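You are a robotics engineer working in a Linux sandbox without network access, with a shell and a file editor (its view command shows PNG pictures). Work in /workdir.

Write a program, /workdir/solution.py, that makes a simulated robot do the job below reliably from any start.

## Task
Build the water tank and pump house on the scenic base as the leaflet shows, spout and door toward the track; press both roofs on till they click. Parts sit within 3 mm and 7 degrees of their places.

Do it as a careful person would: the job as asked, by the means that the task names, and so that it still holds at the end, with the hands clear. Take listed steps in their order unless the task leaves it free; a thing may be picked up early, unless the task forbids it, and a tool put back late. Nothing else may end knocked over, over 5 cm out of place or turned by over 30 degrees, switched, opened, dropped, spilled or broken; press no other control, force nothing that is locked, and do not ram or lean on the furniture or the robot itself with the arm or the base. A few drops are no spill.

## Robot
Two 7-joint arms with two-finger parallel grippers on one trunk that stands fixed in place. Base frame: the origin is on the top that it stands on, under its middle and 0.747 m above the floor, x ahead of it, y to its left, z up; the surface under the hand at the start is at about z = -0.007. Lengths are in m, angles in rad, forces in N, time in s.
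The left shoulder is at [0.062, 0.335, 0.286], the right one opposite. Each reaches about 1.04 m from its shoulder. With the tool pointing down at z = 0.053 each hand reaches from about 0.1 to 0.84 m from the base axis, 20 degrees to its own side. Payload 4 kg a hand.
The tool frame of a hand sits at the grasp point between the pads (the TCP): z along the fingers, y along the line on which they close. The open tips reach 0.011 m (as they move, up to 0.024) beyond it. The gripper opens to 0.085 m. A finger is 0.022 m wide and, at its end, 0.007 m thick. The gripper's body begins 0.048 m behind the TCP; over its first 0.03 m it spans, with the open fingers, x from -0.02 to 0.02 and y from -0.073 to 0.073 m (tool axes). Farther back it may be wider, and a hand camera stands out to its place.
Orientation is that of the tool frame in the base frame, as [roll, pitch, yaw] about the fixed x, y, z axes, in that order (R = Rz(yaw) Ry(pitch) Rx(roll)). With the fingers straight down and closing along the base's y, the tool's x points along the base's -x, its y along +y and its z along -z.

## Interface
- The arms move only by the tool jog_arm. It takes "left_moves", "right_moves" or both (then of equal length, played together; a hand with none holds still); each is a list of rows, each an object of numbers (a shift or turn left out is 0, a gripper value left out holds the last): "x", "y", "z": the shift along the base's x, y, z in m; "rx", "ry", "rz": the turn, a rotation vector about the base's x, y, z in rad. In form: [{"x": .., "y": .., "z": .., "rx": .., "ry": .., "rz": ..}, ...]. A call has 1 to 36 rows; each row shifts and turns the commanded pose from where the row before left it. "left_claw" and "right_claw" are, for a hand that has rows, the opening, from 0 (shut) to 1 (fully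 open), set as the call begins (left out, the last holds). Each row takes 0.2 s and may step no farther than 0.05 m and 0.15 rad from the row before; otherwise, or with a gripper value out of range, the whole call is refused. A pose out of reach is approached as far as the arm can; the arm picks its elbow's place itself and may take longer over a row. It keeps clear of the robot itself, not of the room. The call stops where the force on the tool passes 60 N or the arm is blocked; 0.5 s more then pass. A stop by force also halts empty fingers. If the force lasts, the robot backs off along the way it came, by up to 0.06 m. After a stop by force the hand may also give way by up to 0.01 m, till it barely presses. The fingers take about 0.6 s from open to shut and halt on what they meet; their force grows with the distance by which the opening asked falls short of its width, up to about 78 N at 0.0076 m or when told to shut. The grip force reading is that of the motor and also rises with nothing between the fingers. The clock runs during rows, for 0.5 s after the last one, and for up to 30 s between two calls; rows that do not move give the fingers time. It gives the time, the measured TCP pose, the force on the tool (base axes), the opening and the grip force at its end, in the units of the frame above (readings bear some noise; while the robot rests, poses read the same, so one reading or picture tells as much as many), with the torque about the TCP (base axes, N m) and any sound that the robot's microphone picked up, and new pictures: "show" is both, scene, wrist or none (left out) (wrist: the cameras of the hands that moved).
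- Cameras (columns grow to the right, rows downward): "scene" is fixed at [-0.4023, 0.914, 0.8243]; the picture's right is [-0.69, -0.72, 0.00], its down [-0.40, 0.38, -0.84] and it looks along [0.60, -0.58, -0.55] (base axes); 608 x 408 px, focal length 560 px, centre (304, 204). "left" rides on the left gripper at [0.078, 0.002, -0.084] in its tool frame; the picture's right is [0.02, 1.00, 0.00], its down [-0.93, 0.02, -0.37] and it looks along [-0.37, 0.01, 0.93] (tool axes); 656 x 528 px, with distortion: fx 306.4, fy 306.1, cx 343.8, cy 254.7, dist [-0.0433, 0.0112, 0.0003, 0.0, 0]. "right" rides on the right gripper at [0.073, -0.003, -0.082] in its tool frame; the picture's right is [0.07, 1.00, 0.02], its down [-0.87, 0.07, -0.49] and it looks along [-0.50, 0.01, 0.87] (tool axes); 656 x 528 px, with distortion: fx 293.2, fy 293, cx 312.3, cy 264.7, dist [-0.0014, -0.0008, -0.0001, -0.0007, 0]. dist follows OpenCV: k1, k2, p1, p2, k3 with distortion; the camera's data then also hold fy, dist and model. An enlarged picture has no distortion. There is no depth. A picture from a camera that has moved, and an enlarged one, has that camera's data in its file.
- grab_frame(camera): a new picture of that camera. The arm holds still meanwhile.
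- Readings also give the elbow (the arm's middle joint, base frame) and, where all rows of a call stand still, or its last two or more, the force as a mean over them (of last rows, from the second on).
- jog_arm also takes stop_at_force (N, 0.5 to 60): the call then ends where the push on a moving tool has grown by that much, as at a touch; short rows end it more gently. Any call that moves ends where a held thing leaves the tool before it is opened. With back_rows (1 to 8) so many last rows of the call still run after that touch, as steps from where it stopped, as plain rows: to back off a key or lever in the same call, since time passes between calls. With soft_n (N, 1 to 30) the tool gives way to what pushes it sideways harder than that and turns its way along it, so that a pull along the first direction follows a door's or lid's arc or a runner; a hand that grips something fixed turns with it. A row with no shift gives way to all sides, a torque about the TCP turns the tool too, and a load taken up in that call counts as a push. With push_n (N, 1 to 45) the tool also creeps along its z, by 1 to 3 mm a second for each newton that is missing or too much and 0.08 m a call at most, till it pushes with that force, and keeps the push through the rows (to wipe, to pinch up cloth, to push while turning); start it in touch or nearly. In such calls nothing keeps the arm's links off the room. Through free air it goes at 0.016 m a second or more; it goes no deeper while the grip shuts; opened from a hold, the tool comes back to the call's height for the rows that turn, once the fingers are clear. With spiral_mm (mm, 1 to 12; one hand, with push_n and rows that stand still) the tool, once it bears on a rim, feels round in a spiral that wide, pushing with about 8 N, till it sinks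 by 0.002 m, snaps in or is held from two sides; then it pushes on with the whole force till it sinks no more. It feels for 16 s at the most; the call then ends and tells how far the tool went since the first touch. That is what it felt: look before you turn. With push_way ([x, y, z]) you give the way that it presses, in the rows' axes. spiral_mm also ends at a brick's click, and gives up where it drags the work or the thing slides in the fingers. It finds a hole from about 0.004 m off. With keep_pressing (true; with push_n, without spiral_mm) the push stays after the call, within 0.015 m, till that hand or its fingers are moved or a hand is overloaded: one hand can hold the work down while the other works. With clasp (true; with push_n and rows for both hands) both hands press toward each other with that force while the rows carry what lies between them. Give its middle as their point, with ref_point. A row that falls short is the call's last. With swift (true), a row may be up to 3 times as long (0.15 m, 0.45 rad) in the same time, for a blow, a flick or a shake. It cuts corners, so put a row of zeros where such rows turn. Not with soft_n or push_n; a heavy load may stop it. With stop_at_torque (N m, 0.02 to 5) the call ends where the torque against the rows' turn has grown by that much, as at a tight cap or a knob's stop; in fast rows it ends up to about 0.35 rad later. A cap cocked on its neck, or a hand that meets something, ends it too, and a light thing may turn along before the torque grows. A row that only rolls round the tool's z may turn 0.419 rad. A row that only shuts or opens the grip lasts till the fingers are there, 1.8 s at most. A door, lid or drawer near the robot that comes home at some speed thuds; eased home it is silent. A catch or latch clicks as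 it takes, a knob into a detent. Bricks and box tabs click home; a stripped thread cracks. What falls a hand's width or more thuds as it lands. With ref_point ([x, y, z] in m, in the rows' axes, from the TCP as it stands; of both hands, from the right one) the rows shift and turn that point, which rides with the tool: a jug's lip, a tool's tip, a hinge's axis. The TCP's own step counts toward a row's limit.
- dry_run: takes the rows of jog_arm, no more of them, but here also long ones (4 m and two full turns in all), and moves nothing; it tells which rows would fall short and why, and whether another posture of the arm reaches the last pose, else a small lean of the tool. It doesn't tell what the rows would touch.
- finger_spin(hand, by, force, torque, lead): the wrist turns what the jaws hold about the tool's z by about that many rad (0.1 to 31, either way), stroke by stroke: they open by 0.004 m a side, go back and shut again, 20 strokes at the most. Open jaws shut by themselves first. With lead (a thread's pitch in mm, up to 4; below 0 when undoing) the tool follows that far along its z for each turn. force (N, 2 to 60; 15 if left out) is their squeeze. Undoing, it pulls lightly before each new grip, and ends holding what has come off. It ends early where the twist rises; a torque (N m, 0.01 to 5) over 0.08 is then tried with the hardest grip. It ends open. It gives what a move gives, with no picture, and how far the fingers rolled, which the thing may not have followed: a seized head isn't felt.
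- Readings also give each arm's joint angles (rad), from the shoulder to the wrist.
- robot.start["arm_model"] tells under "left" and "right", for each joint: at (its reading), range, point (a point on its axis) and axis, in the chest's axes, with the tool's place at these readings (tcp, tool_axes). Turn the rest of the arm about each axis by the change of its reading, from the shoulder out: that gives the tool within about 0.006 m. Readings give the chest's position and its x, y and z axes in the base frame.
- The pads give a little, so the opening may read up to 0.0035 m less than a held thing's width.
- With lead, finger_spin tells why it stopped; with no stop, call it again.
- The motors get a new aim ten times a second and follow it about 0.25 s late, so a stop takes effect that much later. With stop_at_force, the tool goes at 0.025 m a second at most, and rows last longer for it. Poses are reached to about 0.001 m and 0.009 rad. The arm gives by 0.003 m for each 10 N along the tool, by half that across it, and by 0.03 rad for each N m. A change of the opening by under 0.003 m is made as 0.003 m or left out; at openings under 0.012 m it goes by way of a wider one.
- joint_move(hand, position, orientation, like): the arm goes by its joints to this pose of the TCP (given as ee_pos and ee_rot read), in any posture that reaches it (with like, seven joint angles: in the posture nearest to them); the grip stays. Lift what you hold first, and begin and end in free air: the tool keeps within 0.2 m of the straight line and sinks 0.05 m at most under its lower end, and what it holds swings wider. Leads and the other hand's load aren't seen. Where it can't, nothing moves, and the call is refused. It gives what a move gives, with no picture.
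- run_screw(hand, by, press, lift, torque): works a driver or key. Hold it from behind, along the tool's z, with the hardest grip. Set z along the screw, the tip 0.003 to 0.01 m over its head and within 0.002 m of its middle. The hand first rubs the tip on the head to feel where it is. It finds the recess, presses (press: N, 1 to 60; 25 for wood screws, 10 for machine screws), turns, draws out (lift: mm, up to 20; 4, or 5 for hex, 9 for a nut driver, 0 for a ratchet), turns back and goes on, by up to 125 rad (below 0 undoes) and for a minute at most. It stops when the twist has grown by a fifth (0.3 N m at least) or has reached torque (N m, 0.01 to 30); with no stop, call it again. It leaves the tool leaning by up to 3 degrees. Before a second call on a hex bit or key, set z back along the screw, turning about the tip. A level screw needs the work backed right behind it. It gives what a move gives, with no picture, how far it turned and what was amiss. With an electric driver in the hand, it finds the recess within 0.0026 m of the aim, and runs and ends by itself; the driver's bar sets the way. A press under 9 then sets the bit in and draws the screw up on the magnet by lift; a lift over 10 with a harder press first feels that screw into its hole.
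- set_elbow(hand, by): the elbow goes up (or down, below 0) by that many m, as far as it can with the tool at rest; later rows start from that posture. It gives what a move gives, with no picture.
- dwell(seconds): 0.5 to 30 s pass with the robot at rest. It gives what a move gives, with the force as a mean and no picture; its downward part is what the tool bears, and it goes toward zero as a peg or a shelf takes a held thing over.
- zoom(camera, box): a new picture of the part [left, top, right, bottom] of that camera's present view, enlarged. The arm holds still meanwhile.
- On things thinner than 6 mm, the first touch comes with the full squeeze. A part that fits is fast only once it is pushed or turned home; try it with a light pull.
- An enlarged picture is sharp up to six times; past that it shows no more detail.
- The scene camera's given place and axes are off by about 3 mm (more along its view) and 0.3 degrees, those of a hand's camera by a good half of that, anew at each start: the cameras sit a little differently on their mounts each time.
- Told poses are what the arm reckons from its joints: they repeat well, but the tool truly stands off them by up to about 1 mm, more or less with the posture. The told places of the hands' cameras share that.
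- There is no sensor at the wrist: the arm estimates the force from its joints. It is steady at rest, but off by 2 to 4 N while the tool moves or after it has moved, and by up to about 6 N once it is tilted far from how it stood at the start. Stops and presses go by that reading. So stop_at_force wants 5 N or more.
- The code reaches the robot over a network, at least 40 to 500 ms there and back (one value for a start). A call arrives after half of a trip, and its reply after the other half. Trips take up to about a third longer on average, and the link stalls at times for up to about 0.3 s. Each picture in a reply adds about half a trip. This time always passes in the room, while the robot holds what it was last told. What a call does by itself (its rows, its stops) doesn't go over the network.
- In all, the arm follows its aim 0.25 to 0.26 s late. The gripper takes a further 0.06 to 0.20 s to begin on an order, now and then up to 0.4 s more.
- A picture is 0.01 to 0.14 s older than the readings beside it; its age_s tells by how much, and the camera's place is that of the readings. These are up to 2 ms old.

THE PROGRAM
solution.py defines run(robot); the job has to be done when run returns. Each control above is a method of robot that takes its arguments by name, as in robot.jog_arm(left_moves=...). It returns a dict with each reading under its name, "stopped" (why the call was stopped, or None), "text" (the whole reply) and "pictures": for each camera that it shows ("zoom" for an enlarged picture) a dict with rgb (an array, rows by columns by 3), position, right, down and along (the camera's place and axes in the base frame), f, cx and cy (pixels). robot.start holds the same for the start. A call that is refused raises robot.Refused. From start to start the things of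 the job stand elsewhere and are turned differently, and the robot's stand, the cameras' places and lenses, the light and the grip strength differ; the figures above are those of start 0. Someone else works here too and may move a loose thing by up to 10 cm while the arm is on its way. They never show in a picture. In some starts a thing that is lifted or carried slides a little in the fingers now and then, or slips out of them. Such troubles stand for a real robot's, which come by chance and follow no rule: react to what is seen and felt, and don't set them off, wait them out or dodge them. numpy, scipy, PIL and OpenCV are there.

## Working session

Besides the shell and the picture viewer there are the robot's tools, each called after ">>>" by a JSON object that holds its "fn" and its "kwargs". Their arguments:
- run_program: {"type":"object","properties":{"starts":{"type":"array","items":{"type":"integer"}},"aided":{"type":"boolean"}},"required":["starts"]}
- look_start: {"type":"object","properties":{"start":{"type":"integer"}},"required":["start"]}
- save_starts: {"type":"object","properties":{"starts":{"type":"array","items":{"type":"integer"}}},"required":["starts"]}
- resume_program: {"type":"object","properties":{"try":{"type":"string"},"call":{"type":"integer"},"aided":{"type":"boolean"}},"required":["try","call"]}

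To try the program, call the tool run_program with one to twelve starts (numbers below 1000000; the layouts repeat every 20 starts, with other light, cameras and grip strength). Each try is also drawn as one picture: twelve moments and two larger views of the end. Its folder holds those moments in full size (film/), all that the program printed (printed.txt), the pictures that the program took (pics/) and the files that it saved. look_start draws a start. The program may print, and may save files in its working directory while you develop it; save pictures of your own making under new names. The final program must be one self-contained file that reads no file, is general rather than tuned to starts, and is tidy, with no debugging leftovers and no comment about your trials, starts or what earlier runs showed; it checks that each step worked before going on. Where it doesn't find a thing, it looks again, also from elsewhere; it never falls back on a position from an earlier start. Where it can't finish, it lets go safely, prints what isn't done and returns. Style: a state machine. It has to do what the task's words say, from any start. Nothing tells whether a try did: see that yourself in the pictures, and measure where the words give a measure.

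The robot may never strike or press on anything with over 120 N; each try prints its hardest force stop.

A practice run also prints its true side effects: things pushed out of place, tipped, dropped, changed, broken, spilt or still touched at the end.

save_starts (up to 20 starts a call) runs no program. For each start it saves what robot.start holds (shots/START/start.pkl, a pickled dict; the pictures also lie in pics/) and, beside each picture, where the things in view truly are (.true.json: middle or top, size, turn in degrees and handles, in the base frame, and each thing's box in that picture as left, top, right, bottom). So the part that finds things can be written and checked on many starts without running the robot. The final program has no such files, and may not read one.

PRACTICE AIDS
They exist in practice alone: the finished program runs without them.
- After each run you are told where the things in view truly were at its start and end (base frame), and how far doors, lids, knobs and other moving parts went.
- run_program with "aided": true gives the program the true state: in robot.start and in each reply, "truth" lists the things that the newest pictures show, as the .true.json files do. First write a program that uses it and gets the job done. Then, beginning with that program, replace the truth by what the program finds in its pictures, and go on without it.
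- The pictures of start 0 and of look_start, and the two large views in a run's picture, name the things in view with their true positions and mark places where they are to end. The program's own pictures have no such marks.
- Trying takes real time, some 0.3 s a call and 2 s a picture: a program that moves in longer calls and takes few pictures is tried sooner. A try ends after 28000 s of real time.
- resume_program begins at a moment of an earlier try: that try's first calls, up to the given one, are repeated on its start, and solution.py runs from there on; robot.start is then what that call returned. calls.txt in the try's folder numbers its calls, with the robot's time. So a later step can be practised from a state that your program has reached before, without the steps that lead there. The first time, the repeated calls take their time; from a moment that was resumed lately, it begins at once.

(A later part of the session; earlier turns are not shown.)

```bash
cd /workdir; ls dev dev/src; wc -l dev/src/*
```

```text
dev:
bench.py
bench2.py
bs.py
build.py
cal_base.py
cal_parts.py
common.py
dv.py
ed.py
enderr.py
lad.py
lads.py
mock.py
mock0.py
mont.py
moved.py
odd.py
ortho.py
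params.py
plantest.py
poses.py
prep.py
py
rv.py
scales.json
snapload.py
sol.py
src
t1.py
t2.py
t3.py
t4.py
t5.py
t6.py
t7.py
t8.py
t9.py
texts.txt
x1.py
xlib.py

dev/src:
a_geometry.py
b_kit.py
c_vision.py
d_search.py
e_arm.py
f_scene.py
g_plan.py
h_build.py
z_debug.py
   255 dev/src/a_geometry.py
   234 dev/src/b_kit.py
   196 dev/src/c_vision.py
   249 dev/src/d_search.py
   203 dev/src/e_arm.py
   314 dev/src/f_scene.py
   251 dev/src/g_plan.py
   530 dev/src/h_build.py
    83 dev/src/z_debug.py
  2315 total
```

```bash
cd /workdir/dev; cat src/h_build.py
```

```text
from src.g_plan import *  # DEV


# ---------------------------------------------------------------------------------------------
# The state machine
# ---------------------------------------------------------------------------------------------

SQUEEZE, HOVER, SAFE_HEIGHT = 5 * MM, 4 * MM, 0.18
TOUCH, HARDEST_PRESS = 8.0, 46.0
PATIENCE = 10


class State(Enum):
    PREPARE = auto()
    CHOOSE = auto()
    SURVEY = auto()
    INSPECT = auto()
    PLAN = auto()
    TAKE = auto()
    HAND_OVER = auto()
    CARRY = auto()
    ALIGN = auto()
    INSERT = auto()
    PRESS = auto()
    RELEASE = auto()
    CHECK = auto()
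    PLUMB = auto()
    STRAIGHTEN = auto()
    SET_DOWN = auto()
    RECOVER = auto()
    FINISH = auto()
    END = auto()


class Build:
    """Each state has a method of its name, which does the state's work and returns the next state."""

    def __init__(self, robot):
        self.arms = [Arm(robot, "left"), Arm(robot, "right")]
        self.scene = Scene()
        self.steps = list(STEPS)
        self.worker = self.arms[0]
        self.part = self.chosen = self.grip = self.resting = None
        self.setbacks = 0
        self.may_lean = False

    def run(self, state=State.PREPARE):
        while state is not State.END:
            log_state(self, state)  # LOG
            try:
                state = getattr(self, state.name.lower())()
            except Setback as setback:
                print(f"{state.name.lower()}: {setback}")
                self.setbacks += 1
                state = State.RECOVER

    # Helpers

    @property
    def step(self):
        return self.steps[0]

    @property
    def seat(self):
        return self.scene.seat(self.step)

    @property
    def hover(self):
        return self.step.depth * MM * self.scene.scale + HOVER

    @property
    def helper(self):
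        return self.other(self.worker)

    def other(self, arm):
        return self.arms[arm is self.arms[0]]

    def arms_by_side(self, place):
        return sorted(self.arms, key=lambda arm: -arm.side * place[1])

    def held(self):
        """The part in the worker's fingers, where it is now."""
        self.part.body = self.part.body.at(self.worker.pose @ inverse(self.grip.tool))
        return self.part.body

    def load_of(self, arm):
        return self.held() if self.grip and arm is self.worker else None

    def state_with_part(self):
        if self.chosen.aside:
            return State.SET_DOWN
        return State.HAND_OVER if self.chosen.meeting is not None and self.worker is self.chosen.arm else State.CARRY

    def still_holds(self):
        return abs(self.worker.opening - self.grip.width) < 2.5 * MM

    def height(self):
        return self.held().pose[2, 3] - self.seat.pose[2, 3]

    def over_seat(self, height):
        """The tool pose that holds the part at a height over its seat."""
        return shifted(self.seat.pose @ self.grip.tool, height * Z)

    def obstacles_for(self, arm, hands=()):
        if self.grip:
            self.held()
        own_load = [self.part] if self.grip and arm is self.worker else []
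        return self.scene.obstacles(*own_load, hands=[self.other(arm).hand, *hands])

    def travel(self, arm, goal):
        if norm(goal[:3, 3] - arm.pose[:3, 3]) < 5 * MM and norm(turn_between(arm.pose, goal)) < 0.05:
            return
        way = find_way(arm, goal, self.obstacles_for(arm), self.load_of(arm))
        if way is None:
            raise Setback("there is no clear way")
        self.glide(arm, way[0])
        for pose in way[1:]:
            arm.swing_to(pose)
        self.glide(arm, goal)

    @staticmethod
    def glide(arm, goal, least=3 * MM):
        """A straight move on which nothing should be touched."""
        if norm(goal[:3, 3] - arm.pose[:3, 3]) > least and not arm.line_to(goal, stop_at_force=1.5 * TOUCH):
            raise Setback(arm.reply["stopped"])

    def park(self, arm):
        self.travel(arm, shifted(spin(Z, -arm.side * np.pi / 2) @ DOWN, (0.36, 0.02 + 0.38 * arm.side, 0.28)))

    def go_to_see(self, arm, points, distance, elevations, eyes=(), hands=(), sweep=np.pi):
        if arm.opening < FULL_OPENING - 3 * MM:
            arm.open_to(FULL_OPENING)
        for pose in viewpoints(arm, points, distance, elevations, self.obstacles_for(arm, hands), eyes, sweep)[:5]:
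            try:
                self.travel(arm, pose)
                return arm.rest()
            except Setback as setback:
                print(f"viewpoint: {setback}")
        raise Setback("there is no free viewpoint")

    def views_of_patch(self, number):
        middle = PATCHES[number]
        arm = self.helper if self.grip else self.arms_by_side(middle)[0]
        self.park(self.other(arm))
        square, views = np.c_[CORNERS, np.zeros(4)] * PATCH_HALF / 2, []
        for _ in range(3):
            self.go_to_see(arm, middle + square + 0.03 * Z, 0.39, (1.05,), [view.eye for view in views])
            views += [arm.look(middle + tile + square, 15 * MM) for tile in square]
        return views

    def views_of_walls(self):
        views = []
        for arm, heading in zip((*self.arms, self.arms[1]), np.add((0.4, -0.55, -1.4), RANDOM.uniform(-0.1, 0.1))):
            self.travel(arm, shifted(spin(Z, heading) @ spin(Y, -0.4) @ DOWN, (0.38, 0.03 + 0.3 * arm.side, 0.36)))
            arm.rest()
            views.append(arm.look(arm.hand.corners, 1.0))
        return views

    def find_leaflet(self):
        """The leaflet is only in the way; till it is found, the arms keep out of the back of the table."""
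        arm, scene = self.helper if self.grip else self.arms[0], self.scene
        self.park(self.other(arm))
        ahead = np.array([0.49, 0.0, 0.12])
        self.go_to_see(arm, ahead[None], 0.33, (0.7, 0.85), [ahead + Y])
        sighting = scene.seek_leaflet([arm.look(scene.base.body.corners, 1.0)])
        scene.leaflet.body = sighting.body if sighting.quality > FAINT else None

    def find_lost_things(self):
        scene, views = self.scene, functools.cache(self.views_of_patch)
        if not scene.base.body and scene.find(scene.base, views).quality <= FAINT:
            raise Setback("the base was not found")
        if not scene.leaflet.body:
            self.find_leaflet()
        for board in scene.boards:
            if not board.body:
                scene.find(board, views)
        scene.find_parts(views)

    def views_from_both(self, points, margin):
        own, side = [arm.look(points, margin) for arm in (self.worker, self.helper)]
        side.screens += own.screens
        return [own, side]

    def views_of_seat(self, body):
        """Pictures from both hands of a body and of what it is to sit on, made to agree on the latter."""
        views = self.views_from_both(np.r_[body.corners, self.scene.seat(step_under(self.step)).corners], 5 * MM)
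        if not self.scene.register(self.step, views):
            raise Setback(f"the {self.step.on.name} did not show where expected")
        return views

    def measure_grip(self, views):
        skew = 0.004 if self.grip.width < 6 * MM else 0.025
        leeway = Leeway((3, 1, 3), (skew, 0.08, skew), axes=self.worker.pose[:3, :3])
        sighting = self.scene.sight(self.part, self.held().placing, leeway, views)
        if sighting.quality < FAINT or not self.still_holds():
            raise Setback(f"the {self.part.kind.name} is not in the fingers as expected")
        self.part.body = sighting.body
        self.grip.tool = inverse(sighting.body.pose) @ self.worker.pose

    def sits_in_place(self):
        """Whether the part shows in its seat.  It cannot sit too low, and a roof that clicked is home."""
        try:
            views = self.views_of_seat(self.seat)
        except Setback:
            return False
        sighting = self.scene.sight(self.part, self.seat.placing, Leeway(1.5, 0.04), views)
        self.part.body = turned_to_mark(self.part.kind.mark, sighting.body, views, loyalty=0.2).body
        shift, turn = self.part.body.middle - self.seat.middle, turn_between(self.seat.pose, self.part.body.pose)
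        log_check(self, sighting, shift, turn)  # LOG
        miss = norm(np.maximum(shift, (-1, -1, 0)))
        return sighting.quality > FAINT and miss < (3 if self.step.clicks else 2) * MM and norm(turn) < np.radians(5)

    def grasp(self, arm, grip, leeway):
        """Comes up to the part, aims by a last look, and shuts the fingers on it."""
        part = self.part
        arm.misses.append(part.body.pose @ grip.tool)
        self.travel(arm, backed(part.body.pose @ grip.tool))
        arm.rest()
        sighting = self.scene.sight(part, part.body.placing, leeway, [arm.look(part.body.corners)])
        if sighting.quality < FAINT:
            raise Setback(f"the {part.kind.name} is no longer where it was")
        part.body, tool = sighting.body, sighting.body.pose @ grip.tool
        arm.open_to(grip.opening)
        self.glide(arm, backed(tool, 20 * MM))
        arm.line_to(tool, pace=2.5 * MM, stop_at_force=TOUCH)
        if norm(arm.pose[:3, 3] - tool[:3, 3]) < 4 * MM:
            arm.open_to(grip.width - SQUEEZE)
            arm.rest()
        if abs(arm.opening - grip.width) > 2 * MM:
            self.let_go(arm, grip.opening)
            raise Setback(f"the fingers missed the {part.kind.name}")
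        arm.misses.pop()

    @staticmethod
    def let_go(arm, opening):
        arm.open_to(opening)
        arm.line_to(backed(arm.pose), pace=8 * MM)

    def lower_and_let_go(self):
        """Lowers the held part till it bears on whatever is under it."""
        while (drop := self.held().corners[:, 2].min() - self.scene.table) > 0:
            goal = shifted(self.worker.pose, -min(drop + 2 * MM, 50 * MM) * Z)
            if not self.worker.line_to(goal, pace=1.5 * MM, stop_at_force=TOUCH):
                break
        self.held()
        opening, self.grip = self.grip.opening, None
        self.let_go(self.worker, opening)

    # States

    def prepare(self):
        """Draws the hands up and back from what has not been seen yet, and calibrates their cameras."""
        for arm in self.arms:
            x, _, z = arm.pose[:3, 3]
            arm.line_to(shifted(arm.pose, (min(0.44 - x, 0), 0, 0.36 - z)))
        for arm in reversed(self.arms):
            self.park(arm)
            arm.calibrate()
        return State.SURVEY

    def choose(self):
        """Takes up the next step, with the nearest part of its kind."""
        if not self.steps or self.setbacks >= PATIENCE:
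            return State.FINISH
        parts = [part for part in self.scene.parts if part.kind is self.step.kind and not part.seated_by]
        if not self.scene.base.body or not any(part.body for part in parts):
            return State.SURVEY
        if self.grip:
            return self.state_with_part()
        if self.may_lean and self.setbacks < 3:
            return State.PLUMB
        self.part = min((part for part in parts if part.body),
                        key=lambda part: norm(part.body.middle - self.seat.middle))
        return State.INSPECT

    def survey(self):
        """Looks for the room's walls, and for all the things that have no known place."""
        scene = self.scene
        if scene.walls is UNSEEN_WALLS and not self.grip:
            scene.walls = find_walls(self.views_of_walls())
        self.find_lost_things()
        if not any(part.body for part in scene.parts if part.kind is self.step.kind and not part.seated_by):
            raise Setback(f"the {self.step.kind.name} was not found")
        return State.CHOOSE

    def inspect(self):
        """Looks closely at the part and its neighbours from two sides, or more till all is certain."""
        part, mark, close = self.part, self.part.kind.mark, []
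        self.worker = self.arms_by_side(part.body.middle)[0]
        self.park(self.helper)
        for elevations in ((0.8, 1.0), (1.0, 1.2), (1.2, 1.4), (0.9, 1.1)):
            self.go_to_see(self.worker, part.body.spread(40), 0.24, elevations, [view.eye for view in close])
            close.append(self.worker.look(part.body.corners, 35 * MM))
            if len(close) > 1:
                sighting = self.scene.examine(part, part.body, close)
                certain = sighting.quality > CLEAR and part.kind.turn_apart(part.body, sighting.body) < 0.3
                part.body = sighting.body
                if certain and (not mark or turned_to_mark(mark, part.body, close).quality > mark.needed):
                    break
        if sighting.quality < FAIR:
            part.lose()
            raise Setback(f"the {part.kind.name} is not where it seemed to be")
        if not self.scene.identify(part, close):
            raise Setback(f"what seemed to be the {self.step.kind.name} is the {part.kind.name}")
        if not self.scene.refresh([*close, self.worker.look(part.body.corners, 0.15)], part):
            self.find_lost_things()
        return State.PLAN

    def plan(self):
        """Picks the arm and the grip.  A part that seems to be sunk into the ground really lies on it."""
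        part, corners = self.part, self.part.body.corners
        body = part.body.at(shifted(part.body.pose, Z * max(0, *self.scene.ground(corners) - corners[:, 2])))
        self.chosen = best_plan(self.arms_by_side(body.middle), part.kind, body, self.seat,
                                self.scene.obstacles(part), may_put_aside=not (self.chosen and self.chosen.aside))
        if not self.chosen:
            raise Setback(f"there is no room to grip the {part.kind.name}")
        log_plan(self)  # LOG
        return State.TAKE

    def take(self):
        self.worker = self.chosen.arm
        self.park(self.helper)
        self.grasp(self.worker, self.chosen.grip, Leeway((2, 2, 0.4), (0.005, 0.005, 0.02)))
        self.grip, self.resting = self.chosen.grip, self.part.body
        self.glide(self.worker, shifted(self.worker.pose, 40 * MM * Z))
        return self.state_with_part()

    def hand_over(self):
        """Passes a part that could not be taken the right way round to the other hand."""
        giver, taker, part = self.worker, self.helper, self.part
        self.travel(giver, self.chosen.meeting @ self.grip.tool)
        self.go_to_see(taker, self.held().spread(40), 0.24, (0.2, 0.5, 0.8), [giver.eye])
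        giver.rest()
        self.measure_grip(self.views_from_both(part.body.corners, 15 * MM))
        source = Station(taker, part.kind, part.body, self.scene.obstacles(part, hands=[giver.hand]),
                         TAKING_GAPS, in_air=True)
        plan = plan_direct(source, Station(taker, part.kind, self.seat, self.scene.obstacles(part), LEAVING_GAPS))
        if not plan:
            raise Setback(f"there is no room for the other hand on the {part.kind.name}")
        self.travel(taker, backed(part.body.pose @ plan.grip.tool, 2 * STANDOFF))
        self.glide(taker, backed(taker.pose, -STANDOFF))
        try:
            self.grasp(taker, plan.grip, Leeway(1, 0.01))
            opening, self.worker, self.grip, self.resting = self.grip.opening, taker, plan.grip, self.seat
            self.let_go(giver, opening)
        finally:
            self.glide(self.helper, backed(self.helper.pose))
        self.park(giver)
        return State.CARRY

    def carry(self):
        """Brings the part high over its seat, and the other hand to where it can watch."""
        scene, worker = self.scene, self.worker
        grip = Station(worker, self.part.kind, self.seat, scene.obstacles(self.part), LEAVING_GAPS).adapt(self.grip)
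        if not grip:
            return State.SET_DOWN
        self.grip, self.resting = grip, self.seat
        self.park(self.helper)
        top = max(thing.body.corners[:, 2].max() for thing in scene.things if thing.seated_by or thing is scene.base)
        self.travel(worker, self.over_seat(top + 20 * MM - self.seat.pose[2, 3]))
        entering = self.seat.at(shifted(self.seat.pose, self.step.depth * MM * Z))
        points = np.r_[entering.spread(40), scene.seat(step_under(self.step)).spread(30) + MM * Z]
        hands = [hand_at(backed(self.over_seat(0), back), grip.opening, fine=True) for back in (0, STANDOFF)]
        self.go_to_see(self.helper, points, 0.29, (0.45, 0.6, 0.8), [(self.over_seat(0) @ worker.mount)[:3, 3]],
                       hands, sweep=1.1)
        worker.rest()
        own, side = worker.look(self.held().corners, 15 * MM), self.helper.look(points, 1.0)
        side.screens += own.screens
        if not scene.follow(scene.base, [side]):
            scene.base.lose()
            raise Setback("the base has been moved")
        self.measure_grip([own, side])
        return State.ALIGN

    def align(self):
        """Holds the part just over its seat, and corrects its pose by what both cameras show."""
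        self.glide(self.worker, self.over_seat(max(self.hover, self.height())))
        self.glide(self.worker, self.over_seat(self.hover))
        for _ in range(4):
            self.worker.rest()
            self.measure_grip(self.views_of_seat(self.held()))
            miss = norm(self.part.body.corners - self.seat.corners - self.hover * Z).max()
            note(f"miss {miss / MM:.1f}")  # LOG
            if miss > 12 * MM:
                break
            self.glide(self.worker, self.over_seat(self.hover), least=0.0)
            if miss < 2.5 * MM:
                return State.INSERT
        raise Setback(f"the {self.part.kind.name} would not line up with its seat")

    def insert(self):
        """Lowers the part into its seat, and feels for the way in if it bears on the rim."""
        allowed = (0.7 if self.step.clicks else 0.4) * self.step.depth * MM
        self.worker.heard_click = False
        self.worker.line_to(self.over_seat(-MM), pace=1.3 * MM, stop_at_force=TOUCH)
        note(f"short {self.height() / MM:.1f}")  # LOG
        if self.height() > allowed:
            self.worker.jog([np.zeros(6)] * 2, push_n=TOUCH, push_way=[0, 0, -1], spiral_mm=2.0)
            note(f"spiral {self.height() / MM:.1f}")  # LOG
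        if self.height() > allowed:
            for height in (self.hover, self.hover + HOVER):
                self.worker.line_to(self.over_seat(height), pace=2.5 * MM)
            raise Setback(f"the {self.part.kind.name} caught on the way in")
        return State.PRESS if self.step.clicks else State.RELEASE

    def press(self):
        """Presses a roof down till it clicks, and eases off again.

        The arm gives sideways too, which would rock the tower.  So it goes by nudges that keep it on its line.
        """
        arm, start, pressed = self.worker, self.worker.pose, 0.0
        while not arm.heard_click and arm.force[2] < HARDEST_PRESS and pressed < 30 * MM:
            arm.nudge(-1.3 * MM, start)
            pressed += 1.3 * MM
        strain = pressed - start[2, 3] + arm.pose[2, 3]
        for rise in (*np.diff(span(0, strain, 1.5 * MM)), 0.0):
            arm.nudge(rise, start)
        note(f"press {strain / MM:.1f} {self.height() / MM:.1f} {(arm.pose - start)[:2, 3] / MM}")  # LOG
        if not arm.heard_click:
            raise Setback(f"the {self.part.kind.name} did not click")
        return State.RELEASE

    def release(self):
        opening, self.grip = self.grip.opening, None
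        self.part.body = self.seat
        self.let_go(self.worker, opening)
        return State.CHECK

    def check(self):
        """Looks whether the part sits in its place, and from elsewhere if it does not seem to."""
        self.worker.open_to(max(self.worker.opening, 50 * MM))
        self.worker.rest()
        if not self.sits_in_place():
            for arm in (self.worker, self.helper):
                self.go_to_see(arm, self.seat.spread(40), 0.26, (0.6, 0.8), [self.other(arm).eye], sweep=1.1)
            if not self.sits_in_place():
                raise Setback(f"the {self.part.kind.name} does not sit in its place")
        self.part.seated_by, self.part.body = self.step, self.seat
        self.may_lean |= self.steps.pop(0).clicks
        self.setbacks = 0
        return State.CHOOSE

    def plumb(self):
        """Measures how far the tower leans, as its frames can rock in their sockets."""
        scene, roof, tank = self.scene, self.scene.part_of(ROUND_ROOF), self.scene.part_of(TANK)
        points = np.r_[scene.seat(SITES[0]).spread(30), tank.body.spread(20), roof.body.spread(10)]
        self.park(self.arms[1])
        for arm in self.arms:
            self.go_to_see(arm, points, 0.28, (0.5, 0.7), [tank.body.outward(X)], sweep=1.3)
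        views = self.views_from_both(points, 20 * MM)
        if not scene.register(STEPS[0], views):
            raise Setback("the tank footings did not show where expected")
        sighting = scene.sight(tank, tank.body.placing, Leeway((6, 1.5, 0.6), axes=tank.body.pose[:3, :3]), views)
        if sighting.quality < FAINT:
            raise Setback("the water tank did not show where expected")
        lean = (sighting.body.middle - tank.body.middle) @ tank.body.pose[:3, 0]
        note(f"lean {lean / MM:.1f}")  # LOG
        if abs(lean) < 2 * MM:
            self.may_lean, self.setbacks = False, 0
            return State.CHOOSE
        self.part, roof.body = roof, roof.body.at(roof.body.pose @ pose_of(lean * X))
        return State.STRAIGHTEN

    def straighten(self):
        """Sets a leaning tower upright by its roof."""
        roof, upright = self.part, self.scene.seat(self.part.seated_by)
        self.worker = self.arms[0]
        self.park(self.helper)
        grips = Station(self.worker, roof.kind, roof.body, self.scene.obstacles(roof), TAKING_GAPS).choices(1, 10)
        if not grips:
            raise Setback("there is no room to grip the leaning tower")
        self.grasp(self.worker, grips[0], Leeway((2, 2, 0.4)))
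        self.worker.line_to(shifted(self.worker.pose, (upright.middle - roof.body.middle) * [1, 1, 0]),
                            pace=MM, stop_at_force=TOUCH)
        self.let_go(self.worker, grips[0].opening)
        roof.body = upright
        self.setbacks += 1
        return State.CHOOSE

    def set_down(self):
        """Lays the held part on a free spot of the table, to be taken anew."""
        self.park(self.helper)
        tool = free_spot(self.worker, self.resting, self.grip, self.obstacles_for(self.worker))
        if tool is None:
            raise Setback(f"there is no free spot for the {self.part.kind.name}")
        self.travel(self.worker, shifted(tool, 25 * MM * Z))
        self.lower_and_let_go()
        self.setbacks += 1
        return State.CHOOSE

    def recover(self):
        """Lifts the hands clear.  A dropped part is sought anew, and so are all if setbacks go on."""
        self.worker.rest()
        if self.grip and not self.still_holds():
            self.held()
            self.part.lose()
            self.grip = None
        for part in self.scene.parts:
            if part.body and not (self.grip or part.seated_by) and self.setbacks % 4 == 0:
                part.lose()
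        for arm in (self.worker, self.helper):
            rise = SAFE_HEIGHT - (self.load_of(arm) or arm.hand).corners[:, 2].min()
            if rise > 3 * MM:
                arm.line_to(shifted(arm.pose, rise * Z), pace=8 * MM)
        if self.grip and self.setbacks in (PATIENCE // 2, PATIENCE):
            return State.SET_DOWN
        if self.setbacks >= PATIENCE:
            return State.FINISH
        if not all(arm.calibrated for arm in self.arms):
            return State.PREPARE
        return State.CHOOSE if all(thing.body for thing in self.scene.things) else State.SURVEY

    def finish(self):
        if self.grip:
            self.lower_and_let_go()
        for arm in self.arms:
            try:
                self.park(arm)
            except Setback as setback:
                print(f"parking: {setback}")
        undone = [step.kind.name for step in self.steps] + ["setting the tower upright"] * self.may_lean
        if undone:
            print("Not done:", ", ".join(undone))
        else:
            print("The water tank and the pump house are built.")
        return State.END


def run(robot):
    Build(robot).run()
```

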